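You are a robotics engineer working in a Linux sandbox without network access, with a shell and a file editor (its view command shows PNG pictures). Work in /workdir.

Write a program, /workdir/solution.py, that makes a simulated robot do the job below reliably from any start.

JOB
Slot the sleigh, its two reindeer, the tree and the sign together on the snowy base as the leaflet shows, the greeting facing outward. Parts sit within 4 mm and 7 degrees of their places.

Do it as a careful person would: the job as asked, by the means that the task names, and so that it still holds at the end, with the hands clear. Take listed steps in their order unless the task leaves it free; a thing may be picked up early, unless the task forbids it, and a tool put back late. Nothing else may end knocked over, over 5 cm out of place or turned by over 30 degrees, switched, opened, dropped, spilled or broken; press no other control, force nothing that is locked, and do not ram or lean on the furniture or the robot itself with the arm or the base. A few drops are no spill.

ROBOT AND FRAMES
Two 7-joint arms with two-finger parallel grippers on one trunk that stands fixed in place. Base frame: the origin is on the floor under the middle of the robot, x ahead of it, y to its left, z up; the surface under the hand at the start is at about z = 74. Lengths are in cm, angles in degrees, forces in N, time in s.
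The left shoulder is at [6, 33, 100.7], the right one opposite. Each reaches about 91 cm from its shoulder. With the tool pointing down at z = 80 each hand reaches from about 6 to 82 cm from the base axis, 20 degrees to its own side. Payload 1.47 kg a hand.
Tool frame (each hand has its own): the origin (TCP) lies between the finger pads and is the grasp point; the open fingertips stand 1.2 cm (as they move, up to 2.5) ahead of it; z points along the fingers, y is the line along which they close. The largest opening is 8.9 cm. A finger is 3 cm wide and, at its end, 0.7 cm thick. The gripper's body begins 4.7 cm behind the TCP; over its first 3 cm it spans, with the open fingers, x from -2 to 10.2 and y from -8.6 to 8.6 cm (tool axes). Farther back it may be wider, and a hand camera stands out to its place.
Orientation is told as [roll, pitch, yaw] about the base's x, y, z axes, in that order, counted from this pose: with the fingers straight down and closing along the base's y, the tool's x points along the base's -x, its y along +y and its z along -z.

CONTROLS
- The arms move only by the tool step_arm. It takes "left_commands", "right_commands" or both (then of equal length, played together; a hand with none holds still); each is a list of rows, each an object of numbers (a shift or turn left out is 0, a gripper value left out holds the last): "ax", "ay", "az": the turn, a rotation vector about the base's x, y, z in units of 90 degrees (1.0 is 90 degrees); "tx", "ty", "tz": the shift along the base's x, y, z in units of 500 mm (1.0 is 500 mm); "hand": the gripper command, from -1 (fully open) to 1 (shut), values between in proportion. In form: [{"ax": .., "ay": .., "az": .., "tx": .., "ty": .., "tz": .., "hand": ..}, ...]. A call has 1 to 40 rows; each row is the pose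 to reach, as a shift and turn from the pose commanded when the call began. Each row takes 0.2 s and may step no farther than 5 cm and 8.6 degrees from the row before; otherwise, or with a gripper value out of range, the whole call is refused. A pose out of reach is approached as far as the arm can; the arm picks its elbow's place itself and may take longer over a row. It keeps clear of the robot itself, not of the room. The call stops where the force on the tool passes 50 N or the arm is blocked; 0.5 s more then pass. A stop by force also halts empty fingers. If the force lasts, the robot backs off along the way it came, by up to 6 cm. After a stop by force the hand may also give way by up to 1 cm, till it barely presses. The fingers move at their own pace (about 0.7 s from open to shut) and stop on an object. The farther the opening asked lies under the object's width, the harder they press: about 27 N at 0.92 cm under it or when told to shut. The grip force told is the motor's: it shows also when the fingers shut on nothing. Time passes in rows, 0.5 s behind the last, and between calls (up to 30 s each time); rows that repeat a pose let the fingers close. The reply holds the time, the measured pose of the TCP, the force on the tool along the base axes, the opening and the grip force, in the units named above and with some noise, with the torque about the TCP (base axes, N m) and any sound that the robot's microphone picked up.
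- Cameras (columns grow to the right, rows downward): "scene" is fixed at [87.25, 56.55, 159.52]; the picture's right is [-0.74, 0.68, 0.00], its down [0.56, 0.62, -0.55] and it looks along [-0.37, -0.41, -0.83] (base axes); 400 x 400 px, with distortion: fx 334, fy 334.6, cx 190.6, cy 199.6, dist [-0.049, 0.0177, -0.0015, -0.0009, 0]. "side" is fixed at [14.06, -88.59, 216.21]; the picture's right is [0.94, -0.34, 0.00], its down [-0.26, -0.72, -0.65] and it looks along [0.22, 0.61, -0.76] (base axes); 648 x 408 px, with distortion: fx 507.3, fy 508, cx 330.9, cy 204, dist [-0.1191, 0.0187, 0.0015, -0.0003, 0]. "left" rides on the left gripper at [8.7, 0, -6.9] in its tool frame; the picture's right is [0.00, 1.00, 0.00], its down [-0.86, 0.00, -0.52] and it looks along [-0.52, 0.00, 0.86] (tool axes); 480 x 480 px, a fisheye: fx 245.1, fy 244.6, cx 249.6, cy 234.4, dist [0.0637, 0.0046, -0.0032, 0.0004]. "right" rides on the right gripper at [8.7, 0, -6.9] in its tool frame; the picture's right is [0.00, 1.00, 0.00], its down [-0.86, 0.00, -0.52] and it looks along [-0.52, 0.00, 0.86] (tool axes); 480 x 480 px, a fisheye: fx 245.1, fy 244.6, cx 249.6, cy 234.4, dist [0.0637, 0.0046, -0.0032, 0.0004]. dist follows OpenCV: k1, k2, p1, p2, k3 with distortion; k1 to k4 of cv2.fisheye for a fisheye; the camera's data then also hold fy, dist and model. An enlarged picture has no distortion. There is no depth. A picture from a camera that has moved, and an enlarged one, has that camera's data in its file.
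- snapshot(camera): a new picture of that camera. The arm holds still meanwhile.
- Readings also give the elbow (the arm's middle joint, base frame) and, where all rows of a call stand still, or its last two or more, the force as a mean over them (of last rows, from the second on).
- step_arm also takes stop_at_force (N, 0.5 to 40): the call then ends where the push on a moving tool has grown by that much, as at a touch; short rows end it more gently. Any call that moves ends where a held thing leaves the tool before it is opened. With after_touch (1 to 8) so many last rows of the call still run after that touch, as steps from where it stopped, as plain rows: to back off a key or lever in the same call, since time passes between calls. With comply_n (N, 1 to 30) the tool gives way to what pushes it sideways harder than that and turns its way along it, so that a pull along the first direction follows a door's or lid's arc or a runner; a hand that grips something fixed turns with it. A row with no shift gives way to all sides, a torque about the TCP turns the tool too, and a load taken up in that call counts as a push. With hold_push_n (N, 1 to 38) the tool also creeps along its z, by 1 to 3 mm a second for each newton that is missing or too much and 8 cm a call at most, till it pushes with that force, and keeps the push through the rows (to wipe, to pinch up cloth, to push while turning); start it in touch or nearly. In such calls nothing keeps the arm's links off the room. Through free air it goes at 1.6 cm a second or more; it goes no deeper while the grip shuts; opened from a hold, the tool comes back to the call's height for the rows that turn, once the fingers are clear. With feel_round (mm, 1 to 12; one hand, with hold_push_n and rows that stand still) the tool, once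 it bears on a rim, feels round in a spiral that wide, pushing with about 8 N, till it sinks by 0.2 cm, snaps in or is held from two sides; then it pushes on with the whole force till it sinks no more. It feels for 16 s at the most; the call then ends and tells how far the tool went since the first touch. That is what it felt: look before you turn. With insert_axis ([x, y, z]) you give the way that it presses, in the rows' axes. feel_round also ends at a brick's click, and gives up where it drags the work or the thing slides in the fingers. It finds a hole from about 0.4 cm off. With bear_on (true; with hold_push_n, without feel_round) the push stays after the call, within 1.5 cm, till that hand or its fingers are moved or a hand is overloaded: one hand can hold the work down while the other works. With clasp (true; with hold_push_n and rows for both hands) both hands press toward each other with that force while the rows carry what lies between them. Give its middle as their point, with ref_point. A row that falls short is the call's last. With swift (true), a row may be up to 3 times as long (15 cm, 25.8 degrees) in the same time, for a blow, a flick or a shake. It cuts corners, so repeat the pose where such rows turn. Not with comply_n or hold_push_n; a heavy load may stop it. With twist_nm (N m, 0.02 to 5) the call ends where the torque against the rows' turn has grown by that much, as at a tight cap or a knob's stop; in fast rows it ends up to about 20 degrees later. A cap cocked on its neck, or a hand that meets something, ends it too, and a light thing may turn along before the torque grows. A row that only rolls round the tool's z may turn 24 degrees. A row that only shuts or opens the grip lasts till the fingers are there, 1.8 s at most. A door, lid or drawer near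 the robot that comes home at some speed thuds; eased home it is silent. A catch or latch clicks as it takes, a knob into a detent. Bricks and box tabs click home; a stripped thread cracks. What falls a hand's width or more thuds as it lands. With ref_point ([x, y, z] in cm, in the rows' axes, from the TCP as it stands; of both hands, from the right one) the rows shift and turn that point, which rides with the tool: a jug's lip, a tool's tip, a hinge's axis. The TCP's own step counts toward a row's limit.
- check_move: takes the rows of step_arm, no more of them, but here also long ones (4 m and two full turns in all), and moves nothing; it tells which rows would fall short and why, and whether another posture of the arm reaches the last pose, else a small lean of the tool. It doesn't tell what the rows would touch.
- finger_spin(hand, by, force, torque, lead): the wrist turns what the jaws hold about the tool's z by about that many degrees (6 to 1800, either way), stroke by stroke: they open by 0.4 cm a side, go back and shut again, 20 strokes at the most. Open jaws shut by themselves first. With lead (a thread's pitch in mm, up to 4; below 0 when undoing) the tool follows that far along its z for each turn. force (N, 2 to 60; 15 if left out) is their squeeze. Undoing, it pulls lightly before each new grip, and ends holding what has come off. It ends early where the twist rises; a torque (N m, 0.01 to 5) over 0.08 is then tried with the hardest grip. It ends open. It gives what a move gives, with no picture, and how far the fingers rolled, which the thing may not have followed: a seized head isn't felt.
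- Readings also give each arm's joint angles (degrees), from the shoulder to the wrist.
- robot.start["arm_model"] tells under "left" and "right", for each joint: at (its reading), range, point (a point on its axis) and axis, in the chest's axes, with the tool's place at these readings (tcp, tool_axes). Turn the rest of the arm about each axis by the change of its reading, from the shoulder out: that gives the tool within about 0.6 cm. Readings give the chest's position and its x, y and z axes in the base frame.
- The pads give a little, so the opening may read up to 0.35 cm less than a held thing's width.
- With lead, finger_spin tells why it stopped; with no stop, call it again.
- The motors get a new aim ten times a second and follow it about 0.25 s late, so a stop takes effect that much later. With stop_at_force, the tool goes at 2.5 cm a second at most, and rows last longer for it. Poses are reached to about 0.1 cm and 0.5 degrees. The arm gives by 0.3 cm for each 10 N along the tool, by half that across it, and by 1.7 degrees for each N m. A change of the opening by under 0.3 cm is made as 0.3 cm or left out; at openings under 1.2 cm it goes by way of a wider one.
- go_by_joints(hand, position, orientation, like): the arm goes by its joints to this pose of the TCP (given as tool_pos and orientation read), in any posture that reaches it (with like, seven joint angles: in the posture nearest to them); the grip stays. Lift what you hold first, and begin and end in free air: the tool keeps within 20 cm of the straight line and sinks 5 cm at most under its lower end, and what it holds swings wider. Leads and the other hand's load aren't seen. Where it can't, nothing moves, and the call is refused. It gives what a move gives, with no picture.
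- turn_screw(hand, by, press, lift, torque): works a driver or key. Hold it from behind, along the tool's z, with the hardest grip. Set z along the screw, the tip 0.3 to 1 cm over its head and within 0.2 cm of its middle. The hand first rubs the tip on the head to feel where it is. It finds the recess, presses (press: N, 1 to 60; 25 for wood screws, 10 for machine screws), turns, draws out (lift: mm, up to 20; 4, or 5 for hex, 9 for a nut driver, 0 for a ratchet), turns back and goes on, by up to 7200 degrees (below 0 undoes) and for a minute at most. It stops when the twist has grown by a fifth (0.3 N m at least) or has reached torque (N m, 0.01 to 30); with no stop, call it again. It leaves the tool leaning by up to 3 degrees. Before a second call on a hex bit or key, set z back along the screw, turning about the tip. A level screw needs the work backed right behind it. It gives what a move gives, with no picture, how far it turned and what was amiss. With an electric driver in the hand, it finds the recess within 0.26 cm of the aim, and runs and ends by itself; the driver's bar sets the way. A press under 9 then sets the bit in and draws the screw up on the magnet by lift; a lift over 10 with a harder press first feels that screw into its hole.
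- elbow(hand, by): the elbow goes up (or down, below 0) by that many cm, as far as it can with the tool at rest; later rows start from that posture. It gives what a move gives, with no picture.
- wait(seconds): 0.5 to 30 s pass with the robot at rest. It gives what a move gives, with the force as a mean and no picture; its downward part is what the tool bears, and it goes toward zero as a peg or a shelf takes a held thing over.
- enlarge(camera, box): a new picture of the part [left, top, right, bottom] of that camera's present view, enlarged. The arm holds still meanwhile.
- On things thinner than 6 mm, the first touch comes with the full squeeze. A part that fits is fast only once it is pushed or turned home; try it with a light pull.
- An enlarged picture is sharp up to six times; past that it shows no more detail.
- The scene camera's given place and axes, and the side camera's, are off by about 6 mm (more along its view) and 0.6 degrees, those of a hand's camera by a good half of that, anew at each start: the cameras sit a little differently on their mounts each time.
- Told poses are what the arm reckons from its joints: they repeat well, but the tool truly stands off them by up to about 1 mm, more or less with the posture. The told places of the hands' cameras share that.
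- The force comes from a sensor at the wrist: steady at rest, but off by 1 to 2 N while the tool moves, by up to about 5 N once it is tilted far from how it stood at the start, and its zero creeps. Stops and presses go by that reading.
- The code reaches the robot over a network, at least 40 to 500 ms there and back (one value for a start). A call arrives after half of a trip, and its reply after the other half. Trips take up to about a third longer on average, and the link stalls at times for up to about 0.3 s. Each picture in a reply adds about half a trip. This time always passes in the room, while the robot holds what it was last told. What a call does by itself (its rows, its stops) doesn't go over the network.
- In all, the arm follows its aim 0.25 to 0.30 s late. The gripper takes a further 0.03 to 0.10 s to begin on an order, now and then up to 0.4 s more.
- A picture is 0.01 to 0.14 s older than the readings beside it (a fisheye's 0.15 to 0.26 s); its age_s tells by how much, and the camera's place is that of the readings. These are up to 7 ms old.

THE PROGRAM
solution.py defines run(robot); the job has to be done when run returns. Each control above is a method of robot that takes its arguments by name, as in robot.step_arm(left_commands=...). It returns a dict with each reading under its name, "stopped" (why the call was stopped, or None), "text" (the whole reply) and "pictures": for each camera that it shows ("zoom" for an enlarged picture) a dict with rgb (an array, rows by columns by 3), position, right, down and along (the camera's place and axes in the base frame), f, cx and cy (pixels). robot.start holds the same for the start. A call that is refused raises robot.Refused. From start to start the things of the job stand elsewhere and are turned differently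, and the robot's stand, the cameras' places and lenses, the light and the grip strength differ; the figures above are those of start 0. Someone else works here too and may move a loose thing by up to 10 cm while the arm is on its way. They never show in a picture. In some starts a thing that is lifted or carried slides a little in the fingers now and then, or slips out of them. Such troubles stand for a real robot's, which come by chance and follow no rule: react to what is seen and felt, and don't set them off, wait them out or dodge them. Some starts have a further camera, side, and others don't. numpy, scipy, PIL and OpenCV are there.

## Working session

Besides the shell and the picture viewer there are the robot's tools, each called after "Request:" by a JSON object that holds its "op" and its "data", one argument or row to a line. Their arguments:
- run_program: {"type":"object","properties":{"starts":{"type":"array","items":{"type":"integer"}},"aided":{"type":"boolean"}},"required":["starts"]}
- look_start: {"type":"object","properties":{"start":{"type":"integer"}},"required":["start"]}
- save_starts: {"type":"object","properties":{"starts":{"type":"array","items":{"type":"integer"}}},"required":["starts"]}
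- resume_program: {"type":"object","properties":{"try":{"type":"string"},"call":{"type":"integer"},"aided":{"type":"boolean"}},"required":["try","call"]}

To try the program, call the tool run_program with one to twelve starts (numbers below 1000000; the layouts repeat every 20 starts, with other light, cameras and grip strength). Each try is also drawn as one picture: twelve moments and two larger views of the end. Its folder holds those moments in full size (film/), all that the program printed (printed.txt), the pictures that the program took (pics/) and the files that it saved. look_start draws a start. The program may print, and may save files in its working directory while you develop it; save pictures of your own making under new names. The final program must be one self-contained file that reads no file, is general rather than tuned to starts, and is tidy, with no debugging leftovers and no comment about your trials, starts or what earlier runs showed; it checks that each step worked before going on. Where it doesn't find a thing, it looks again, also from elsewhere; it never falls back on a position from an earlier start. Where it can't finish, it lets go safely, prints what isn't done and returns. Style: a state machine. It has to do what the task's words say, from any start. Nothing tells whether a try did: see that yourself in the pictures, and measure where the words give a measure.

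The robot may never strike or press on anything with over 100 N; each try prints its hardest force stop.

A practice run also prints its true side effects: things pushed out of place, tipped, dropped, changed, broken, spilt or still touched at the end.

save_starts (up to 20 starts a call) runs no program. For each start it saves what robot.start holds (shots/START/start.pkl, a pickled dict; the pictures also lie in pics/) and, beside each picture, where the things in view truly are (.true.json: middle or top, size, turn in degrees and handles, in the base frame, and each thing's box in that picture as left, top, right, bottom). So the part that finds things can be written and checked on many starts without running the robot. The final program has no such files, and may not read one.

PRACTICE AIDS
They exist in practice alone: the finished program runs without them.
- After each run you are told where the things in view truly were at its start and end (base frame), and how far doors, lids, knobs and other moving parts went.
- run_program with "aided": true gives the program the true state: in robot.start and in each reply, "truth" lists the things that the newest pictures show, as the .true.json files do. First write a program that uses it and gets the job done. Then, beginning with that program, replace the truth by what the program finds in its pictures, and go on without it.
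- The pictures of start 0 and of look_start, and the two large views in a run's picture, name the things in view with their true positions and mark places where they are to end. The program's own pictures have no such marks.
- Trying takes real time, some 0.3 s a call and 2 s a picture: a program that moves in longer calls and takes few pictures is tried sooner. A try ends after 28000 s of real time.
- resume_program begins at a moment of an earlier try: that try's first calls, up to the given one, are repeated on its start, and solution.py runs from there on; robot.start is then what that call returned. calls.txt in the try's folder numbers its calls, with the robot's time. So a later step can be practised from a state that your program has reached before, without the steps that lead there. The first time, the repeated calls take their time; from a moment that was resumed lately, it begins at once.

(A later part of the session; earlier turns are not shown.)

```bash
cd /workdir; ls; ls src dev runs; cat build.sh; wc -l src/*; cat src/a_model.py
```

```text
build.sh
dev
old
pics
runs
shots
solution.py
src
start0
tmp
dev:
ba0.py
ba1.py
ba2.py
ba3.py
base0.py
base1.py
chk1.py
footer.py
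ins.sh
kin0.py
lib.py
look1.py
o2.py
o3.py
outl.py
reach1.py
show.py
stitch.py
t1.py
t2.py
t3.py
t4.py
t5.py
t6.py
t7.py
t8.py
vis0.py
wallo.py
x1.py

runs:
002_start0
003_start0
004_start0
005_start0
006_start0
007_start0
008_start0
009_start0
009_start1
010_start0
010_start1
010_start10
010_start5
011_start0
011_start14
011_start6

src:
a_model.py
b_vision.py
c_arm.py
d_plan.py
e_find.py
f_job.py
#!/bin/bash
cd /workdir
python - "$@" <<'P'
import glob,sys
s='\n\n'.join(open(f).read().rstrip('\n')+'\n' for f in sorted(glob.glob('src/[a-z]_*.py')))
if len(sys.argv)>1:
    s+="\nHELPERS = ('run','places','slide','seated')\n"+open('dev/footer.py').read()
    for f in sys.argv[2:]: s+='\n'+open(f).read()
open('solution.py','w').write(s); compile(s,'solution.py','exec')
P
  314 src/a_model.py
  358 src/b_vision.py
  231 src/c_arm.py
  128 src/d_plan.py
  120 src/e_find.py
  223 src/f_job.py
 1374 total
"""Slots the laser-cut sleigh scene together on its snowy base.

Lengths are in cm, angles in degrees and forces in N. A pose is a 4 x 4 matrix.
"""
import copy
import functools
import itertools

import cv2
import numpy as np
from scipy.optimize import least_squares
from scipy.spatial.transform import Rotation

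# ------------------------------------------------------------------ poses


def pose(position=(0, 0, 0), turn=(0, 0, 0)):
    """The pose with this position and this rotation vector."""
    T = np.eye(4)
    T[:3, :3] = cv2.Rodrigues(np.radians(np.array(turn, float)))[0]
    T[:3, 3] = position
    return T


def flat(x, y, z=0, yaw=0):
    return pose((x, y, z), (0, 0, yaw))


def twist(six):
    return pose(six[:3], six[3:])


def inv(T):
    out = np.eye(4)
    out[:3, :3] = T[:3, :3].T
    out[:3, 3] = -T[:3, :3].T @ T[:3, 3]
    return out


def apply(T, points):
    return np.asarray(points, float) @ T[:3, :3].T + T[:3, 3]


def turn_of(T):
    return Rotation.from_matrix(T[:3, :3]).as_rotvec(degrees=True)


def yaw_of(T):
    return float(np.degrees(np.arctan2(T[1, 0], T[0, 0])))


def wrap(angle):
    return (angle + 180) % 360 - 180


def unit(v):
    return v / np.maximum(np.linalg.norm(v, axis=-1, keepdims=True), 1e-9)


def raised(T, dz):
    return flat(0, 0, dz) @ T


def at_height(T, z):
    return raised(T, z - T[2, 3])


DOWN = pose(turn=(0, 180, 0))
UPRIGHT = pose(turn=(90, 0, 0))

# ------------------------------------------------------------------ shapes

COLOURS = {
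    'table': (.68, .68, .68), 'snow': (.90, .89, .88), 'burnt': (.12, .11, .10),
    'brown': (.45, .27, .11), 'green': (.14, .32, .13), 'yellow': (.50, .38, .06),
    'tan': (.62, .50, .36), 'amber': (.50, .27, .09), 'rack': (.35, .36, .37),
    'rail': (.45, .48, .50), 'shade': (.13, .15, .16), 'pad': (.10, .10, .10),
    'unknown': (0, 0, 0),
}
SHADE = {name: k for k, name in enumerate(COLOURS)}
GRAIN = 0.02


def loop(text):
    return np.array([point.split(',') for point in text.split()], float)


def mirrored(text):
    """A symmetric outline from its right half, which starts and ends on the axis."""
    half = loop(text)
    return np.vstack([half, half[-2:0:-1] * [-1, 1]])


def oblong(x, y, length, width):
    return np.array([[-1, -1], [1, -1], [1, 1], [-1, 1]]) * [length / 2, width / 2] + [x, y]


class Solid:
    """An outline with holes, drawn out from lo to hi along the third axis of its frame."""

    def __init__(self, loops, lo, hi, face, side, frame=np.eye(4), spacing=0.15):
        self.loops, self.frame = loops, frame
        self.face, self.side = SHADE[face], SHADE[side]
        self.lo, self.hi = np.r_[loops[0].min(0), lo], np.r_[loops[0].max(0), hi]
        self.mask = None
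        if len(loops) > 1 or len(loops[0]) > 4:
            columns, rows = np.ceil((self.hi - self.lo)[:2] / GRAIN).astype(int) + 1
            self.mask = np.zeros((rows, columns), np.uint8)
            cv2.fillPoly(self.mask, [np.rint((c - self.lo[:2]) / GRAIN).astype(np.int32) for c in loops], 1)
        points, tangents = [], []
        for corners in loops:
            for a, b in zip(corners, np.roll(corners, -1, 0)):
                length = np.linalg.norm(b - a)
                count = max(1, round(length / (spacing if length < 10 else .4)))
                points += [a + (b - a) * (k + .5) / count for k in range(count)]
                tangents += [(b - a) / length] * count
        self.rim = apply(frame, np.vstack([np.c_[points, np.full(len(points), z)] for z in (lo, hi)]))
        self.tangents = np.tile(np.c_[tangents, np.zeros(len(points))] @ frame[:3, :3].T, (2, 1))

    def covers(self, xy):
        cell = np.rint((xy - self.lo[:2]) / GRAIN).astype(int)
        rows, columns = self.mask.shape
        within = (cell >= 0).all(-1) & (cell < [columns, rows]).all(-1)
        return within & (self.mask[cell[..., 1].clip(0, rows - 1), cell[..., 0].clip(0, columns - 1)] > 0)


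def block(xs, ys, zs, face, side=None):
    outline = oblong(np.mean(xs), np.mean(ys), abs(xs[1] - xs[0]), abs(ys[1] - ys[0]))
    return Solid([outline], min(zs), max(zs), face, side or face, spacing=0.4)


class Body:
    """A rigid thing. Its pose is kept relative to its parent, so it moves along with that."""

    def __init__(self, name, solids, traced=None):
        self.name, self.solids = name, solids
        self.parent, self.local = None, None
        traced = solids[:traced]
        self.rim = np.vstack([solid.rim for solid in traced])
        self.tangents = np.vstack([solid.tangents for solid in traced])

    @property
    def pose(self):
        return self.local if self.parent is None else self.parent.pose @ self.local

    def attach(self, parent, local=None):
        world = self.pose if local is None else None
        self.parent = parent
        self.local = local if local is not None else (world if parent is None else inv(parent.pose) @ world)


# ------------------------------------------------------------------ the kit

PLY = 0.3
TABLE_Z = 74.0
BASE_SIZE = (38.0, 14.0, 1.6)
RACK_SIZE = (19.94, 25.94, 1.3)
RAIL_LENGTH, RAIL_HEIGHT, RAIL_GAP, RAIL_SPAN = 19.45, 0.8, 0.16, 0.76
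SLOTS = ([oblong(x, y, 1.85, .325) for x in (-6.7, 1.3) for y in (-2.5, 2.5)]
         + [oblong(-15.2, 1.4, 1.85, .325), oblong(-2.2, -5.7, 4.45, .325)]
         + [oblong(x, y, .325, 3.05) for x, y in ((10.7, -3), (13.9, -3), (12.1, 3.2), (15.3, 3.2))])
RACK_ROWS = {'left': (-11, -6.6, -2.2, 2.2, 6.6, 11), 'right': (-2.2, 2.2, 6.6, 11)}

OUTLINES = {
    'wall': [
        loop('-8.24,9.6 -8.23,9.05 -7.96,8.61 -7.7,8.43 -7.03,8.25 -6.48,5.87 -5.97,4.55 -5.42,3.82 -4.45,3.14 '
             '-4.82,2.59 -5.24,2.13 -6.21,1.53 -6.72,1.51 -6.91,1.79 -7.15,1.89 -7.56,1.77 -7.75,1.4 -7.66,1.08 '
             '-7.35,.9 -4.9,.9 -4.9,.2 -4.75,0 -3.25,0 -3.1,.2 -3.1,.9 3.1,.9 3.1,.2 3.25,0 4.75,0 4.9,.2 4.9,.9 '
             '6.62,.9 7.99,1.12 8.66,1.41 9.25,1.94 9.57,2.86 9.47,3.53 9.13,3.98 8.59,4.21 8.13,4.21 7.7,3.95 '
             '7.36,3.25 7.55,2.87 7.98,2.86 8.17,3.1 8.33,3.63 8.67,3.54 8.9,3.24 8.94,2.88 8.76,2.38 8.48,2.07 '
             '7.9,1.75 7.22,1.59 6.36,1.56 5.62,2.22 5.03,3.05 5.6,3.45 6.13,3.94 6.65,4.96 7.02,6.15 7.12,6.79 '
             '6.96,7.22 6.56,7.55 6.14,7.6 5.36,7.34 5.23,6.98 5.23,5.52 4.91,5.52 4.91,6.91 4.78,7.18 4.33,6.93 '
             '3.52,6.21 3.09,6.05 2.58,6 2.44,5.78 2.44,4.02 2.12,4.02 2.12,5.78 1.98,6 -1.42,6 -1.56,5.78 '
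             '-1.56,4.02 -1.88,4.02 -1.88,5.78 -2.02,6 -2.5,6.06 -3.16,6.43 -3.89,7.78 -4.15,8.1 -4.44,8.27 '
             '-4.56,8.09 -4.56,6.31 -4.88,6.31 -4.88,8.06 -5,8.28 -5,8.49 -5.45,8.82 -6.17,9.92 -6.7,10.25 '
             '-7.32,10.29 -7.9,10.05'),
        loop('-2.98,2.98 -2.76,2.19 -3.82,1.52 -5.16,1.52 -4.45,2.24 -3.89,2.98'),
        loop('-.39,2.51 -.39,2.16 -.69,1.53 -2.89,1.53 -1.88,2.45 -1.35,2.8 -.75,2.8'),
        loop('.97,2.51 1.33,2.8 1.93,2.8 2.46,2.45 3.46,1.53 1.27,1.53 .97,2.16'),
        loop('3.57,2.98 4.44,2.98 5.02,2.2 5.56,1.53 4.34,1.53 3.34,2.19'),
        loop('-.24,3 .82,3 .54,2.44 .76,1.53 -.2,1.53 .04,2.44'),
        loop('-7.03,9.5 -6.35,9.01 -5.98,8.3 -5.74,7.14 -5.73,5.87 -6.07,7.55 -6.56,8.87'),
        loop('.3,5.32 .51,4.9 .98,4.84 .65,4.52 .72,4.03 .3,4.24 -.13,4.03 -.06,4.52 -.39,4.84 .08,4.9')],
    'bearer': [
        mirrored('0,0 2.2,0 2.34,.22 2.34,1 2.66,1 2.66,.22 2.8,0 3.3,0 3.3,1.9 .7,1.9 .7,2.13 .53,2.3 0,2.3')],
    'seat': [oblong(0, 0, 5.6, 4.6), oblong(-2, 0, .35, 1.45), oblong(2, 0, .35, 1.45)],
    'backrest': [
        mirrored('0,0 2.2,0 2.34,.22 2.34,1.8 2.66,1.8 2.66,.22 2.8,0 3.3,0 3.3,3.8 3,4.17 2.65,4.48 2.25,4.66 '
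                 '1.4,4.77 .92,4.93 .54,5.16 0,5.6'),
        mirrored('0,2.9 .45,2.63 .33,3.14 .73,3.49 .2,3.53 0,4.02')],
    'dashboard': [
        mirrored('0,0 2.2,0 2.34,.22 2.34,1.8 2.66,1.8 2.66,.22 2.8,0 3.3,0 3.3,3.1 2.5,3.5 1.6,3.8 .8,3.92 0,3.95'),
        mirrored('0,2.18 .3,2.3 .42,2.6 .3,2.9 0,3.02')],
    'leg': [
        mirrored('0,0 1.35,0 1.5,.22 1.5,.97 1.43,1.5 1.4,2.3 1.53,3.75 1.52,4.37 1.4,5 1.28,5.28 1.05,5.56 '
                 '.65,5.7 .32,5.7 .16,5.48 .16,4.7 0,4.7'),
        mirrored('0,1 .78,1 .58,2.7 0,3.35')],
    'body': [
        loop('4.6,4.26 4.4,4.44 3.49,4.79 3,5.19 2.68,5.19 2.56,5 2.56,4.42 2.24,4.42 2.24,5 2.1,5.2 1.8,5.2 '
             '1.64,4.96 1.48,4.48 1.48,4.18 1.59,3.89 1.16,3.02 .69,2.43 -3.12,2.43 -3.46,2.36 -4,2.79 -4.22,3.22 '
             '-4.44,3.27 -4.64,2.64 -4.44,2.14 -3.87,1.64 -3.85,.63 -3.67,.3 -3.43,.12 -2.87,.02 -2.74,.24 -2.74,1 '
             '-2.42,1 -2.42,.23 -2.26,0 .34,0 .5,.24 .5,1 .82,1 .82,.24 .98,0 1.55,0 1.91,.21 2.13,.55 2.18,.95 '
             '2.17,1.69 2.61,2.67 2.84,3.38 4.29,3.59 4.6,3.85')],
    'antlers': [
        mirrored('0,.8 .16,.8 .16,.23 .28,0 .83,0 .85,.87 1.6,1.03 1.71,1.2 1.57,1.43 .9,1.45 1.38,1.88 1.9,2.51 '
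                 '2.35,2.57 2.6,2.71 2.9,3.23 2.85,3.48 2.63,3.5 2.37,3.08 2.13,2.96 2.31,3.74 2.25,4.45 2.08,4.52 '
                 '1.93,4.4 1.8,3.52 1.36,2.76 1.21,3.38 .94,3.83 .77,4.01 .56,3.95 .52,3.76 .8,3.12 .9,2.33 '
                 '.14,1.74 0,1.74')],
    'short tree': [
        mirrored('0,0 .75,0 .9,.2 .9,1.8 3.3,1.8 1.8,4.1 2.68,4.1 1.3,6.5 1.97,6.5 .9,8.5 .3,8.5 .17,8.28 '
                 '.17,4.7 0,4.7')],
    'tall tree': [
        mirrored('0,3.8 .17,3.8 .17,.22 .3,0 .88,0 .88,.9 3.3,.9 1.8,3.2 2.68,3.2 1.3,5.6 1.97,5.6 .8,7.8 1.2,7.8 '
                 '.53,10 .28,10 .17,9.8 .17,9.3 0,9.3')],
    'star': [mirrored('0,1.42 .16,1.42 .16,.85 .29,.65 .3,.47 1.18,0 .97,1.34 1.9,2.28 .6,2.47 0,3.62')],
    'sign': [mirrored('0,0 2.05,0 2.2,.2 2.2,.9 4.1,.9 4.38,1.02 4.5,1.3 4.5,2.5 4.38,2.8 4.1,2.9 0,2.9')],
}
FINISH = {'antlers': ('tan', 'amber'), 'sign': ('tan', 'amber'), 'star': ('yellow', 'burnt'),
          'short tree': ('green', 'burnt'), 'tall tree': ('green', 'burnt')}
ONE_WAY = ('wall', 'body', 'sign')

# In the leaflet's order: kind, rack, place in the rack, place on the base, and how far it slides in.
LEAFLET = [
    ('wall', 'left', flat(-.5, 6.6), flat(-2.7, 2.5, -.9), .9),
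    ('wall', 'left', flat(-.5, 11), flat(-2.7, -2.5, -.9), .9),
    ('bearer', 'left', flat(-5, -11), flat(-4.42, 0, 2.12, 90), 3.0),
    ('bearer', 'left', flat(5, -11), flat(-.42, 0, 2.12, 90), 3.0),
    ('seat', 'right', flat(0, -9.3, .95), flat(-2.42, 0, 4.17), 1.2),
    ('backrest', 'left', flat(-5, -2.2), flat(-7.42, 0, 3.61, 90), 4.0),
    ('dashboard', 'left', flat(5, -2.2), flat(2.37, 0, 2.82, 90), 3.7),
    ('leg', 'right', flat(-7, -2.2), flat(10.7, -3, -.9, 90), .9),
    ('leg', 'right', flat(0, -2.2), flat(13.9, -3, -.9, 90), .9),
    ('leg', 'right', flat(7, -2.2), flat(12.1, 3.2, -.9, 90), .9),
    ('leg', 'right', flat(7, 2.2), flat(15.3, 3.2, -.9, 90), .9),
    ('body', 'right', flat(-3.65, 6.6), flat(13.26, -3, 2.8), 2.0),
    ('body', 'right', flat(3.85, 11), flat(14.66, 3.2, 2.8), 2.0),
    ('antlers', 'right', flat(-3, 2.2), flat(15.66, -3, 6.42, 90), 1.6),
    ('antlers', 'right', flat(-6, 11), flat(17.06, 3.2, 6.42, 90), 1.6),
    ('short tree', 'left', flat(-5, 2.2), flat(-15.2, 1.4, -.9), .9),
    ('tall tree', 'left', flat(5, 2.2), flat(-15.2, 1.4, 0, 90), 7.6),
    ('star', 'left', flat(6.8, -6.6), flat(-15.2, 1.4, 7.88), 2.1),
    ('sign', 'left', flat(-4, -6.6), flat(-2.2, -5.7, -.9), .9),
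]


class Part(Body):
    """A plywood part. Its x runs along it and its z upward; all but the seat stand on edge."""

    def __init__(self, kind, rack, home, goal, travel):
        face, side = FINISH.get(kind, ('brown', 'burnt'))
        frame = np.eye(4) if kind == 'seat' else UPRIGHT
        super().__init__(kind, [Solid(OUTLINES[kind], -PLY / 2, PLY / 2, face, side, frame)])
        self.rack, self.home, self.goal, self.travel = rack, home, goal, travel
        self.attach(rack, home)
        self.middle = (self.rim.min(0) + self.rim.max(0)) / 2
        self.reach = np.array([0, 0, self.rim[:, 2].max() + 1])

    def corners(self):
        """The part as a body whose rim runs across its thickness, as it is seen edge on."""
        solid, twin = self.solids[0], copy.copy(self)
        points = [np.r_[corner, depth] for corner in solid.loops[0] for depth in (-.07, 0, .07)]
        twin.rim, twin.tangents = apply(solid.frame, points), np.tile(solid.frame[:3, 2], (len(points), 1))
        return twin


def make_base():
    length, width, height = BASE_SIZE
    top = Solid([oblong(0, 0, length, width)] + SLOTS, -.9, 0, 'snow', 'burnt')
    base = Body('base', [top, block((-length / 2, length / 2), (-width / 2, width / 2), (-height, -.9), 'burnt')], 1)
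    upper = base.rim[:, 2] == 0
    base.rim, base.tangents, base.size = base.rim[upper], base.tangents[upper], BASE_SIZE
    return base


def make_rack(side):
    length, width, height = RACK_SIZE
    solids = [block((-length / 2, length / 2), (-width / 2, width / 2), (-height, 0), 'rack', 'shade')]
    along = (-RAIL_LENGTH / 2, RAIL_LENGTH / 2)
    for row, sign in itertools.product(RACK_ROWS[side], (-1, 1)):
        solids.append(block(along, (row + sign * RAIL_GAP, row + sign * RAIL_SPAN), (0, RAIL_HEIGHT), 'rail', 'shade'))
    rack = Body(side + ' rack', solids)
    rack.size, rack.side = RACK_SIZE, side
    return rack


# ------------------------------------------------------------------ the hand

CAMERA_MOUNT = np.array([[0, -.8559, -.5171, 8.68], [1, 0, 0, 0], [0, -.5171, .8559, -6.99], [0, 0, 0, 1]])
PAD_WIDTH, PAD_THICKNESS, PAD_LENGTH = 3.1, 0.72, 3.9


def tip_lead(width):
    """How far the fingertips stand ahead of the TCP at this opening."""
    return np.sqrt(32.5 - (width / 2 - .75) ** 2) - 3.15


def hand_boxes(width):
    """The gripper as boxes (x range, y range, z range) in the tool frame; the pads come first."""
    tip, half = tip_lead(width), width / 2
    boxes = [((-PAD_WIDTH / 2, PAD_WIDTH / 2), (half, half + PAD_THICKNESS), (tip - PAD_LENGTH, tip)),
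             ((-.85, .85), (half + .7, half + 1.35), (tip - PAD_LENGTH, tip - .8)),
             ((-1.35, 1.35), (min(half, 1) + .2, half + 1.8), (-4.7, tip - PAD_LENGTH)),
             ((-1, 1), (half + 1.8, half + 3.2), (-4.7, tip - 4.8)),
             ((-.7, .7), (half + 3.2, min(half + 5, 8.6)), (-8, tip - 5.8))]
    boxes = [(xs, (sign * ys[0], sign * ys[1]), zs) for xs, ys, zs in boxes for sign in (-1, 1)]
    return boxes + [((-2.2, 2.9), (-5.2, 5.2), (-8, -4.7)), ((-5, 3.6), (-5.2, 5.2), (-22, -8)),
                    ((7.4, 11), (-1.4, 1.4), (-10.2, -6.6))]


@functools.lru_cache(maxsize=None)
def hand_solids(width):
    return [block(*box, 'pad' if k < 2 else 'unknown') for k, box in enumerate(hand_boxes(width)[:-1])]
```

```bash
cd /workdir; cat src/b_vision.py src/c_arm.py
```

```text
# ------------------------------------------------------------------ pictures

FEATURES = np.array([[1 / 3, 1 / 3, 1 / 3], [1.6, -1.6, 0], [0, 1.6, -1.6]], np.float32)
PALETTE = np.array(list(COLOURS.values())) @ FEATURES.T


class Lens:
    """Maps between rays in a camera's frame and pixels, for a pinhole or a fisheye."""

    def __init__(self, picture):
        self.focal = np.array([picture['f'], picture.get('fy', picture['f'])])
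        self.centre = np.array([picture['cx'], picture['cy']])
        self.angles = None
        if picture.get('model') == 'fisheye':
            self.angles = np.linspace(0, 1.6, 400)
            self.radii = self.angles * np.polyval(list(picture['dist'])[::-1] + [1], self.angles ** 2)

    def pixels(self, q):
        if self.angles is None:
            return self.centre + self.focal * q[..., :2] / np.maximum(q[..., 2:], .1)
        angle = np.arctan2(np.hypot(q[..., 0], q[..., 1]), q[..., 2])
        return self.centre + self.focal * unit(q[..., :2]) * np.interp(angle, self.angles, self.radii)[..., None]

    def rays(self, pixels):
        plane = (pixels - self.centre) / self.focal
        if self.angles is None:
            return unit(np.c_[plane, np.ones(len(plane))])
        angle = np.interp(np.linalg.norm(plane, axis=1), self.radii, self.angles)
        return np.c_[unit(plane) * np.sin(angle)[:, None], np.cos(angle)]


class View:
    """A picture of a hand's camera, as white-balanced brightness and two colour differences."""

    def __init__(self, picture, arm, tool, hands):
        self.arm, self.hands, self.lens = arm, hands, Lens(picture)
        left, _, right = np.linalg.svd(np.c_[picture['right'], picture['down'], picture['along']])
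        self.told = np.eye(4)
        self.told[:3, :3] = left @ right
        self.told[:3, 3] = tool[:3, 3] + left @ right @ CAMERA_MOUNT[:3, :3].T @ CAMERA_MOUNT[:3, 3]
        rgb = cv2.GaussianBlur(picture['rgb'].astype(np.float32) / 255, (0, 0), .8)
        some = rgb[::4, ::4].reshape(-1, 3)
        grey = some[(np.ptp(some, axis=1) < .25 * some.max(1)) & (some.min(1) > .15) & (some.max(1) < .97)]
        if len(grey) > 300:
            tint = np.median(grey / grey.mean(1, keepdims=True), 0)
            rgb = rgb / tint
        gain = .7 / np.clip(np.percentile(some.mean(1), 85), .4, 1)
        self.image = (gain * rgb) @ FEATURES.T

    @property
    def camera(self):
        return self.told @ self.arm.mount_error

    def pixels(self, points):
        return self.lens.pixels(apply(inv(self.camera), points))

    def contains(self, pixels, margin=5):
        size = np.array(self.image.shape[1::-1])
        inside = ((pixels > margin) & (pixels < size - 1 - margin)).all(-1)
        if self.lens.angles is not None:
            inside &= np.linalg.norm(pixels - size / 2, axis=-1) < .56 * size[0]
        return inside

    def sample(self, pixels):
        grid = pixels.astype(np.float32)
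        return cv2.remap(self.image, grid[..., 0], grid[..., 1], cv2.INTER_LINEAR, borderMode=cv2.BORDER_REPLICATE)

    def cast(self, pixels, bodies):
        """What each pixel ought to show: its distance, its shade and the index of its body."""
        camera = self.camera
        rays = camera[:3, :3] @ self.lens.rays(pixels).T
        depth = np.full(len(pixels), 1e3)
        shade, owner = np.zeros(len(pixels), int), np.full(len(pixels), -1)
        for k, body in enumerate(bodies):
            for solid in body.solids:
                M = inv(body.pose @ solid.frame)
                origin, ways = apply(M, camera[:3, 3]), M[:3, :3] @ rays + 1e-12
                a, b = (solid.lo - origin)[:, None] / ways, (solid.hi - origin)[:, None] / ways
                near = np.minimum(a, b)
                enter, leave = near.max(0), np.maximum(a, b).min(0)
                hit = np.flatnonzero((enter < leave) & (enter > 0) & (enter < depth))
                where, on_face = enter[hit], near[2, hit] == enter[hit]
                if solid.mask is not None and len(hit):
                    steps = np.linspace(where + 1e-4, leave[hit] - 1e-4, 16).T
                    inside = solid.covers(origin[:2] + steps[..., None] * ways.T[hit, None, :2])
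                    first = inside.argmax(1)
                    where = steps[np.arange(len(hit)), first]
                    keep = inside.any(1) & (where < depth[hit])
                    hit, where, on_face = hit[keep], where[keep], (on_face & (first == 0))[keep]
                depth[hit], owner[hit] = where, k
                shade[hit] = np.where(on_face, solid.face, solid.side)
        return depth, shade, owner


class Edges:
    """The rim points of some bodies that a view ought to show, and the colour step at each."""

    def __init__(self, view, targets, scene):
        self.view, self.targets = view, targets
        shapes = [body.solids for body in targets]
        bodies = list(targets) + [body for body in scene + view.hands if not any(body.solids is s for s in shapes)]
        self.owner = np.concatenate([np.full(len(body.rim), k) for k, body in enumerate(targets)])
        self.local = np.vstack([body.rim for body in targets])
        points = self.points()
        tangents = np.vstack([body.tangents @ body.pose[:3, :3].T for body in targets])
        self.pixels = view.pixels(points)
        along = view.pixels(points + .01 * tangents) - self.pixels
        self.normals = unit(along)[:, ::-1] * [1, -1]
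        distance = np.linalg.norm(points - view.camera[:3, 3], axis=1)
        end_on = np.linalg.norm(along, axis=1) * distance < .002 * view.lens.focal[0]
        ahead = view.contains(self.pixels) & ~end_on & (apply(inv(view.camera), points)[:, 2] > 1)
        ahead = np.flatnonzero(ahead)[::1 + ahead.sum() // 2500]
        self.keep(ahead)
        distance = distance[ahead]
        probes = self.pixels + np.array([-2.5, -.8, .8, 2.5])[:, None, None] * self.normals
        depth, shade, owner = (a.reshape(4, -1) for a in view.cast(probes.reshape(-1, 2), bodies))
        gap = depth[1:3] - distance
        own = ((owner[1:3] == self.owner) & (abs(gap) < .8)).any(0) & (gap.max(0) > -.12) & (gap.min(0) > -.8)
        colour = PALETTE[shade]
        sharp, wide = colour[2] - colour[1], (colour[2] + colour[3] - colour[0] - colour[1]) / 2
        self.steps = unit(wide)
        self.keep(own & (shade != SHADE['unknown']).all(0) & (np.linalg.norm(wide, axis=1) > .15)
                  & ((unit(sharp) * self.steps).sum(1) > .6))

    def __len__(self):
        return len(self.owner)

    def keep(self, chosen):
        for name in ('owner', 'local', 'pixels', 'normals', 'steps'):
            if hasattr(self, name):
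                setattr(self, name, getattr(self, name)[chosen])

    def points(self):
        poses = np.array([body.pose for body in self.targets])[self.owner]
        return np.einsum('nij,nj->ni', poses[:, :3, :3], self.local) + poses[:, :3, 3]

    def shifts(self):
        """How far, in pixels, each point now lies across its edge from where it was traced."""
        return ((self.view.pixels(self.points()) - self.pixels) * self.normals).sum(1)

    def responses(self, reach):
        """How well the picture shows each point's colour step, from -reach to reach pixels across."""
        across = np.arange(-reach - 1, reach + 2)[None, :, None]
        line = self.view.sample(self.pixels[:, None] + across * self.normals[:, None])
        step = line[:, 2:] - line[:, :-2]
        along = np.einsum('nsk,nk->ns', step, self.steps)
        aside = np.sqrt(np.maximum((step ** 2).sum(2) - along ** 2, 0))
        return along - .25 * aside

    def measure(self, reach):
        """The offset of each point's edge in the picture, and whether there is one."""
        response = self.responses(reach + 1)
        before, mid, after = response[:, :-2], response[:, 1:-1], response[:, 2:]
        offsets = np.arange(-reach, reach + 1)
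        merit = np.where((mid >= before) & (mid > after), mid, 0) / (1 + (offsets / reach) ** 2)
        rows, best = np.arange(len(self)), merit.argmax(1)
        a, b, c = before[rows, best], mid[rows, best], after[rows, best]
        found = merit[rows, best] > .018
        return offsets[best] + np.where(found, (a - c) / np.minimum(2 * (a - 2 * b + c), -1e-6), 0), found


class Match:
    """How a fit came out: its parameters, their uncertainty, and the share of edges that agree.

    support tells for each parameter that share among the edges which depend on it.
    """

    def __init__(self, x, spread, traces, place):
        self.x, self.spread = x, spread
        self.good, self.owners, self.support = np.zeros(0, bool), [], np.zeros(len(x))
        if traces:
            offsets, found = measure_all(traces, 3)
            self.good = found & (abs(offsets) < 1.5)
            self.owners = [edges.targets[k] for edges in traces for k in edges.owner]
            weights = shift_slopes(traces, place, x) ** 2
            self.support = self.good @ weights / (weights.sum(0) + 1e-9)

    def hits(self, body):
        return self.good if body is None else self.good[[owner is body for owner in self.owners]]

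    def count(self, body=None):
        return len(self.hits(body))

    def share(self, body=None):
        return self.hits(body).sum() / max(self.count(body), 1)


def measure_all(traces, reach):
    return [np.concatenate(column) for column in zip(*(edges.measure(reach) for edges in traces))]


def trace(views, targets, scene):
    return [edges for edges in (Edges(view, targets, scene) for view in views) if len(edges)]


def shift_slopes(traces, place, x):
    """Pixels by which each traced point moves across its edge, per unit of each parameter."""
    slopes = []
    for nudge in np.eye(len(x)):
        place(x + .01 * nudge)
        slopes.append(np.concatenate([edges.shifts() for edges in traces]) * 100)
    place(x)
    return np.array(slopes).T


def vote(traces, place, x, spans):
    """The parameters, within these spans of x, at which the most edges agree with the pictures."""
    free = np.flatnonzero(spans)
    slopes, spans = shift_slopes(traces, place, x).T[free], np.array(spans, float)[free]
    extent = np.percentile(abs(slopes), 90, axis=1) * spans
    pitch = max(2., (np.prod(2 * extent + 2) / 6000) ** (1 / len(free)))
    reach = int(min(extent.sum() + 2, 120))
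    response = np.vstack([edges.responses(reach) for edges in traces]).clip(0)
    response = cv2.dilate(response / (response + .05), np.ones((1, 2 * int(pitch / 2) + 1)))
    weights = (slopes ** 2 / ((slopes ** 2).sum(1, keepdims=True) + 1e-9)).sum(0)
    some = np.searchsorted(np.cumsum(weights), (np.arange(600) + .5) / 600 * weights.sum())
    axes = [np.linspace(-span, span, 2 * int(np.ceil(size / pitch)) + 1) for span, size in zip(spans, extent)]
    grid = np.array(list(itertools.product(*axes)))
    columns = np.rint(grid @ slopes[:, some] + reach).astype(int).clip(0, 2 * reach)
    score = response[some, columns].mean(1) - .02 * ((grid / spans) ** 2).mean(1)
    best = x.copy()
    best[free] += grid[score.argmax()]
    return best, int(pitch) + 3


def fit(views, targets, scene, place, priors, spans=None, reach=4):
    """Moves the model by place(x) until the targets' edges lie on those of the views.

    priors are the parameters' expected sizes; spans, where given, are searched through first.
    """
    x, priors = np.zeros(len(priors)), np.array(priors, float)
    spread = priors
    place(x)
    traces = trace(views, targets, scene)
    if traces and spans is not None:
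        x, reach = vote(traces, place, x, spans)
        place(x)
        traces = trace(views, targets, scene)
    for window in (reach, 3, 2):
        if not traces:
            break
        offsets, found = measure_all(traces, window)
        slopes, offsets = shift_slopes(traces, place, x)[found], offsets[found]
        step, errors, noise = 0, np.zeros(len(offsets)), .25 * window
        for _ in range(8):
            weights = .25 / (noise ** 2 + errors ** 2)
            normal = slopes.T * weights @ slopes + np.diag(priors ** -2)
            step = np.linalg.solve(normal, slopes.T @ (weights * offsets) - x / priors ** 2)
            errors = slopes @ step - offsets
        x, spread = x + step, np.sqrt(np.diag(np.linalg.inv(normal)))
        place(x)
        traces = trace(views, targets, scene)
    return Match(x, spread, traces, place)


def slider(body, axes, about=(0, 0, 0)):
    """A place function for fit: shifts (0 to 2) and turns (3 to 5) the body in its own frame."""
    start, pivot = body.local.copy(), pose(about)

    def place(x):
        six = np.zeros(6)
        six[list(axes)] = x
        body.local = start @ pivot @ twist(six) @ inv(pivot)
    return place


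class TableMap:
    """The views put together as a map of one height, to search through for flat shapes."""

    CELL = 0.25

    def __init__(self, views, z, xs=(20, 90), ys=(-70, 75)):
        self.corner, self.z = np.array([xs[0], ys[0]]), z
        x, y = np.meshgrid(np.arange(*xs, self.CELL), np.arange(*ys, self.CELL))
        self.points = points = np.dstack([x, y, np.full(x.shape, z)])
        self.layers = []
        for view in views:
            pixels = view.pixels(points)
            coarse = pixels[::3, ::3]
            hidden = view.cast(coarse.reshape(-1, 2), view.hands)[2].reshape(coarse.shape[:2]) >= 0
            hidden = cv2.resize(hidden.astype(np.uint8), x.shape[::-1], interpolation=cv2.INTER_NEAREST)
            seen = cv2.erode((view.contains(pixels) & (hidden == 0)).astype(np.uint8), np.ones((9, 9)))
            weight = seen / np.linalg.norm(points - view.camera[:3, 3], axis=2) ** 6
            self.layers.append((view.sample(pixels), weight.astype(np.float32)))

    def blend(self, cue):
        total = sum(weight for _, weight in self.layers) + 1e-30
        return sum(cue(image) * (weight / total) for image, weight in self.layers).astype(np.float32)

    def search(self, cues, stamps, yaws, count, near=None):
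        """The best poses for a stamp; stamps(yaw) gives for each cue its points and their weights."""
        maps = [self.blend(cue) for cue in cues]
        scores = []
        for yaw in yaws:
            score = 0
            for layer, (points, weights) in zip(maps, stamps(yaw)):
                cells = np.rint(points[:, :2] / self.CELL).astype(int)
                half = abs(cells).max()
                kernel = np.zeros((2 * half + 1,) * 2, np.float32)
                np.add.at(kernel, (cells[:, 1] + half, cells[:, 0] + half), weights)
                score = score + cv2.filter2D(layer, -1, kernel, borderType=cv2.BORDER_CONSTANT)
            scores.append(score)
        scores, found = np.array(scores), []
        if near is not None:
            scores[:, np.linalg.norm(self.points[..., :2] - near[:2, 3], axis=2) > 14] = -1e9
        for _ in range(count):
            k, row, column = np.unravel_index(scores.argmax(), scores.shape)
            found.append(flat(*(self.corner + self.CELL * np.array([column, row])), self.z, yaws[k]))
            scores[abs(wrap(yaws - yaws[k])) < 20, max(row - 12, 0):row + 13, max(column - 12, 0):column + 13] = -1e9
        return found


def slope_cue(axis):
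    def cue(image):
        light = cv2.GaussianBlur(np.log(image[..., 0].clip(0) + .05), (0, 0), 1.3)
        slopes = np.gradient(light)[::-1]
        return slopes[axis] / (np.hypot(*slopes) + .02)
    return cue


def slot_cue(image):
    closed = cv2.morphologyEx(image[..., 0], cv2.MORPH_CLOSE, np.ones((5, 5)))
    dark = np.clip((closed - image[..., 0]) / (closed + .05) * 4 - .15, 0, 1)
    return cv2.GaussianBlur(cv2.dilate(dark, np.ones((3, 3))), (0, 0), 1)


def slab_candidates(table, body, count, near=None):
    """Likely poses of the base (light, with slots) or of a rack (dark), anywhere or near a pose."""
    length, width, _ = body.size
    outline = Solid([oblong(0, 0, length, width)], 0, 1, 'rack', 'rack', spacing=.3)
    outward = outline.tangents[:, [1, 0, 2]] * [1, -1, 0]
    is_base = body.name == 'base'
    polarity = (-1 if is_base else 1) / len(outward)
    slots = np.vstack([np.linspace(s[0], s[2], 4) for s in SLOTS])
    plain = np.array(list(itertools.product(np.arange(-17.5, 18), np.arange(-5.5, 6))))
    marks = np.c_[np.vstack([slots, plain]), np.zeros(len(slots) + len(plain))]
    weights = np.r_[np.full(len(slots), 1 / len(slots)), np.full(len(plain), -1.5 / len(plain))]

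    def stamps(yaw):
        T = flat(0, 0, 0, yaw)
        rim, normals = apply(T, outline.rim), apply(T, outward) * polarity
        return [(rim, normals[:, 0]), (rim, normals[:, 1]), (apply(T, marks), weights)]

    cues = [slope_cue(0), slope_cue(1)] + [slot_cue] * is_base
    if near is not None:
        return table.search(cues, stamps, yaw_of(near) + np.arange(-45, 46, 3.), count, near)
    found = table.search(cues, stamps, np.arange(-180, 180 if is_base else 0, 3.), count)
    return found if is_base else [T @ flat(0, 0, 0, yaw) for T in found for yaw in (0, 180)]


def table_edge(table):
    """The x of the table's near edge, where the floor's dark gives way to its light, or None."""
    light, seen = table.blend(lambda image: image[..., 0]), table.blend(lambda image: image[..., 0] * 0 + 1) > .5
    rises = np.where(seen[:, 4:] & seen[:, :-4], light[:, 4:] - light[:, :-4], 0)
    counts = (rises > .2).sum(0)
    return table.corner[0] + (counts.argmax() + 3) * table.CELL if counts.max() > 60 else None


# ------------------------------------------------------------------ the arms

FULL_OPENING, PLATE_OPENING = 8.88, 1.3
SHOULDER = np.array([6, 33, 0])
WRIST_BACK, WRIST_OFFSET, ARM_LENGTH = 24.7, 7.6, 64.8


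class Trouble(Exception):
    """A step did not work."""


class Dropped(Trouble):
    """The part has left the fingers."""


def tool_at(position, yaw, tilt=(0, 0)):
    """The tool pointing down at this yaw, then tilted about the x and y of the base frame."""
    return pose(position, (*tilt, 0)) @ flat(0, 0, 0, yaw) @ DOWN


def yaw_and_tilt(T):
    axis = np.cross([0, 0, -1], T[:3, 2])
    tilt = unit(axis) * np.degrees(np.arctan2(np.linalg.norm(axis), -T[2, 2]))
    return yaw_of(pose(turn=-tilt) @ T @ DOWN), tilt[:2]


def difference(T, start):
    """The shift and the turn, along the base axes, that lead from start to T."""
    return T[:3, 3] - start[:3, 3], turn_of(T @ inv(start))


class Arm:
    """One arm with its gripper and camera. A held part has the arm as its parent."""

    def __init__(self, rig, side):
        self.rig, self.side = rig, side
        self.sign = 1 if side == 'left' else -1
        self.shoulder = SHOULDER * [1, self.sign, 1] + rig.robot.start['chest position']
        self.lens = Lens(rig.robot.start['pictures'][side])
        self.mount_error = np.eye(4)
        self.held = None

    def read(self, reply):
        readings = {key[len(self.side) + 1:]: value for key, value in reply.items() if key.startswith(self.side)}
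        if 'tool_pos' not in readings:
            return
        self.width, self.roll = readings['width'], readings['joint angles'][6]
        self.force = np.array(readings['wrist_force'])
        turn = Rotation.from_euler('xyz', readings['orientation'], degrees=True).as_rotvec(degrees=True)
        self.body = Body('hand', hand_solids(round(float(np.clip(self.width, 0, FULL_OPENING)), 1)), 2)
        self.body.local = pose(readings['tool_pos'], turn) @ DOWN

    @property
    def pose(self):
        return self.body.pose

    # -- what it can reach

    def slack(self, T):
        """By how much the arm is longer than this pose needs."""
        wrist = T[:3, 3] - WRIST_BACK * T[:3, 2] - self.shoulder
        along = wrist @ T[:3, 2]
        return ARM_LENGTH - np.hypot(along, np.linalg.norm(wrist - along * T[:3, 2]) - WRIST_OFFSET)

    def leaned(self, T):
        """The pose with the wrist leaned toward the shoulder as far as it takes to reach it."""
        axis = unit(np.cross(T[:3, 3] - self.shoulder, [0, 0, 1]))
        out = T.copy()
        for angle in np.arange(.5, 45, .5):
            if self.slack(out) >= 1:
                break
            out[:3, :3] = pose(turn=axis * angle)[:3, :3] @ T[:3, :3]
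        return out

    def bearing(self, T):
        away = T[:3, 3] - self.shoulder
        return np.degrees(np.arctan2(away[1], away[0]))

    def roll_at(self, T):
        """About where the last joint stands at this pose; its range ends short of half a turn."""
        return wrap(180 + self.sign * (yaw_and_tilt(T)[0] - self.bearing(T)))

    def strain(self, T):
        """A cost for taking the last joint near its ends."""
        return max(abs(self.roll_at(T)) - 125, 0) ** 2 / 200

    # -- moving

    def step(self, rows, **options):
        reply = self.rig.call('step_arm', **{self.side + '_commands': rows}, **options)
        if self.held is not None and self.width < .13:
            raise Dropped('the ' + self.held.name + ' slipped out')
        return reply['stopped']

    def follow(self, poses, opening=None, **options):
        """Goes through the poses, one to a row. Returns why it stopped early, or None."""
        while poses:
            start, rows = self.pose, []
            for T in poses[:40]:
                shift, turn = difference(T, start)
                if np.linalg.norm(turn) > 160:
                    break
                rows.append(dict(zip(('tx', 'ty', 'tz', 'ax', 'ay', 'az'), map(float, np.r_[shift / 50, turn / 90]))))
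            if opening is not None:
                rows[0]['hand'] = 1 - 2 * opening / FULL_OPENING
            stopped = self.step(rows, **options)
            if stopped:
                return stopped
            poses = poses[len(rows):]
        return None

    def line(self, start, end, roll=None, pace=4.0):
        """Rows along the straight line, turning the way round that keeps the last joint in range."""
        (yaw, tilt), (end_yaw, end_tilt) = yaw_and_tilt(start), yaw_and_tilt(end)
        spin = wrap(end_yaw - yaw)
        if roll is not None:
            rolled = roll + self.sign * (spin - self.bearing(end) + self.bearing(start))
            spin += 360 * self.sign * round((self.roll_at(end) - rolled) / 360)
        shift = end[:3, 3] - start[:3, 3]
        count = int(max(np.linalg.norm(shift) * 8 / pace, abs(spin), np.linalg.norm(end_tilt - tilt), 1))
        fine = [self.leaned(tool_at(start[:3, 3] + a * shift, yaw + a * spin, tilt + a * (end_tilt - tilt)))
                for a in np.arange(1, count + 1) / count]
        sizes = [max(np.linalg.norm(d) / pace, np.linalg.norm(w) / 7) for d, w in map(difference, fine, [start] + fine)]
        done = np.cumsum(sizes)
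        rows = int(np.ceil(done[-1] * 1.15 + 1))
        marks = done[-1] * (np.arange(1, rows) - .5) / max(rows - 1, 1)
        return [fine[k] for k in np.searchsorted(done, marks)] + [fine[-1]]

    def travel(self, T, opening=None):
        """Goes up to a height that clears everything, across, and down to T."""
        start, clear = self.pose, self.rig.clear_height(self, T)
        up, over = at_height(start, max(start[2, 3], clear)), at_height(T, max(T[2, 3], clear))
        if up[2, 3] > start[2, 3] + .3:
            poses = self.line(start, up, pace=3)
            if opening is not None:
                self.must(self.follow(poses))
                poses = []
        else:
            poses, up = [], start
        poses += self.line(up, over, self.roll)
        if over[2, 3] > T[2, 3] + .3:
            poses += self.line(over, T, pace=3)
        self.must(self.follow(poses + poses[-1:], opening))
        shift, turn = difference(poses[-1], self.pose)
        if np.linalg.norm(shift) > 1.5 or np.linalg.norm(turn) > 4:
            raise Trouble('the ' + self.side + ' arm did not get there')

    @staticmethod
    def must(stopped):
        if stopped:
            raise Trouble(stopped)

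    def move(self, T, pace=3.0, **options):
        """A short straight move. Returns why it stopped early, or None."""
        return self.follow(self.line(self.pose, T, pace=pace), **options)

    def align(self, T, point=(0, 0, 0), tolerance=.04, tries=4):
        """Corrects the pose until this point of the tool frame stands right, seen from above."""
        for _ in range(tries):
            error = apply(T, point) - apply(self.pose, point)
            turn = difference(T, self.pose)[1]
            if abs(error[:2]).max() < tolerance and abs(error[2]) < 2 * tolerance and abs(turn).max() < .45:
                break
            self.must(self.follow([T]))

    def grip(self, opening):
        self.step([{'hand': float(1 - 2 * opening / FULL_OPENING)}])

    # -- looking

    def view(self, picture):
        return View(picture, self, self.pose, [arm.body for arm in self.rig.arms.values()])

    def snapshot(self):
        return self.view(self.rig.call('snapshot', camera=self.side)['pictures'][self.side])

    def look(self, point, size=290):
        """An enlarged picture of so many of the fisheye's pixels round this point."""
        pixel = self.lens.pixels(apply(inv(self.pose @ CAMERA_MOUNT @ self.mount_error), point))
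        middle = np.clip(pixel, size / 2, 480 - size / 2)
        box = [int(value) for value in np.r_[middle - size / 2, middle + size / 2]]
        return self.view(self.rig.call('enlarge', camera=self.side, box=box)['pictures']['zoom'])


class Rig:
    """The robot, its two arms, and the things that it knows of."""

    def __init__(self, robot):
        self.robot = robot
        self.arms = {side: Arm(self, side) for side in ('left', 'right')}
        self.base = make_base()
        self.racks = {side: make_rack(side) for side in self.arms}
        self.edge = 30.0
        self.parts = [Part(kind, self.racks[side], *places) for kind, side, *places in LEAFLET]
        for arm in self.arms.values():
            arm.read(robot.start)

    def call(self, control, **arguments):
        try:
            reply = getattr(self.robot, control)(**arguments)
        except self.robot.Refused as refusal:
            raise Trouble(str(refusal)) from refusal
        for arm in self.arms.values():
            arm.read(reply)
        return reply

    def other(self, arm):
        return self.arms['right' if arm.side == 'left' else 'left']

    def group(self, slab):
        """The base or a rack with the parts that stand on it."""
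        return [slab] + [part for part in self.parts if part.parent is slab]

    @property
    def scene(self):
        """All bodies whose places are known."""
        return [body for body in (self.base, *self.racks.values(), *self.parts)
                if body.local is not None and (not isinstance(body.parent, Body) or body.parent.local is not None)]

    def obstacles(self, *but):
        return np.vstack([apply(body.pose, body.rim) for body in self.scene if body not in but] + [[0, 0, TABLE_Z]])

    def clear_height(self, arm, T):
        """The height of the TCP at which the hand and its load pass over everything on the way to T."""
        lowest = np.array([[x, y, 2.6] for x in (-1.6, 1.6) for y in (-.9, .9)])
        if arm.held is not None:
            lowest = np.vstack([lowest, apply(arm.held.local, arm.held.rim)])
        hang = max(-(lowest @ P[2, :3]).min() for P in (arm.pose, T))
        return max(self.obstacles(arm.held)[:, 2].max(), TABLE_Z + 11) + hang + 2
```

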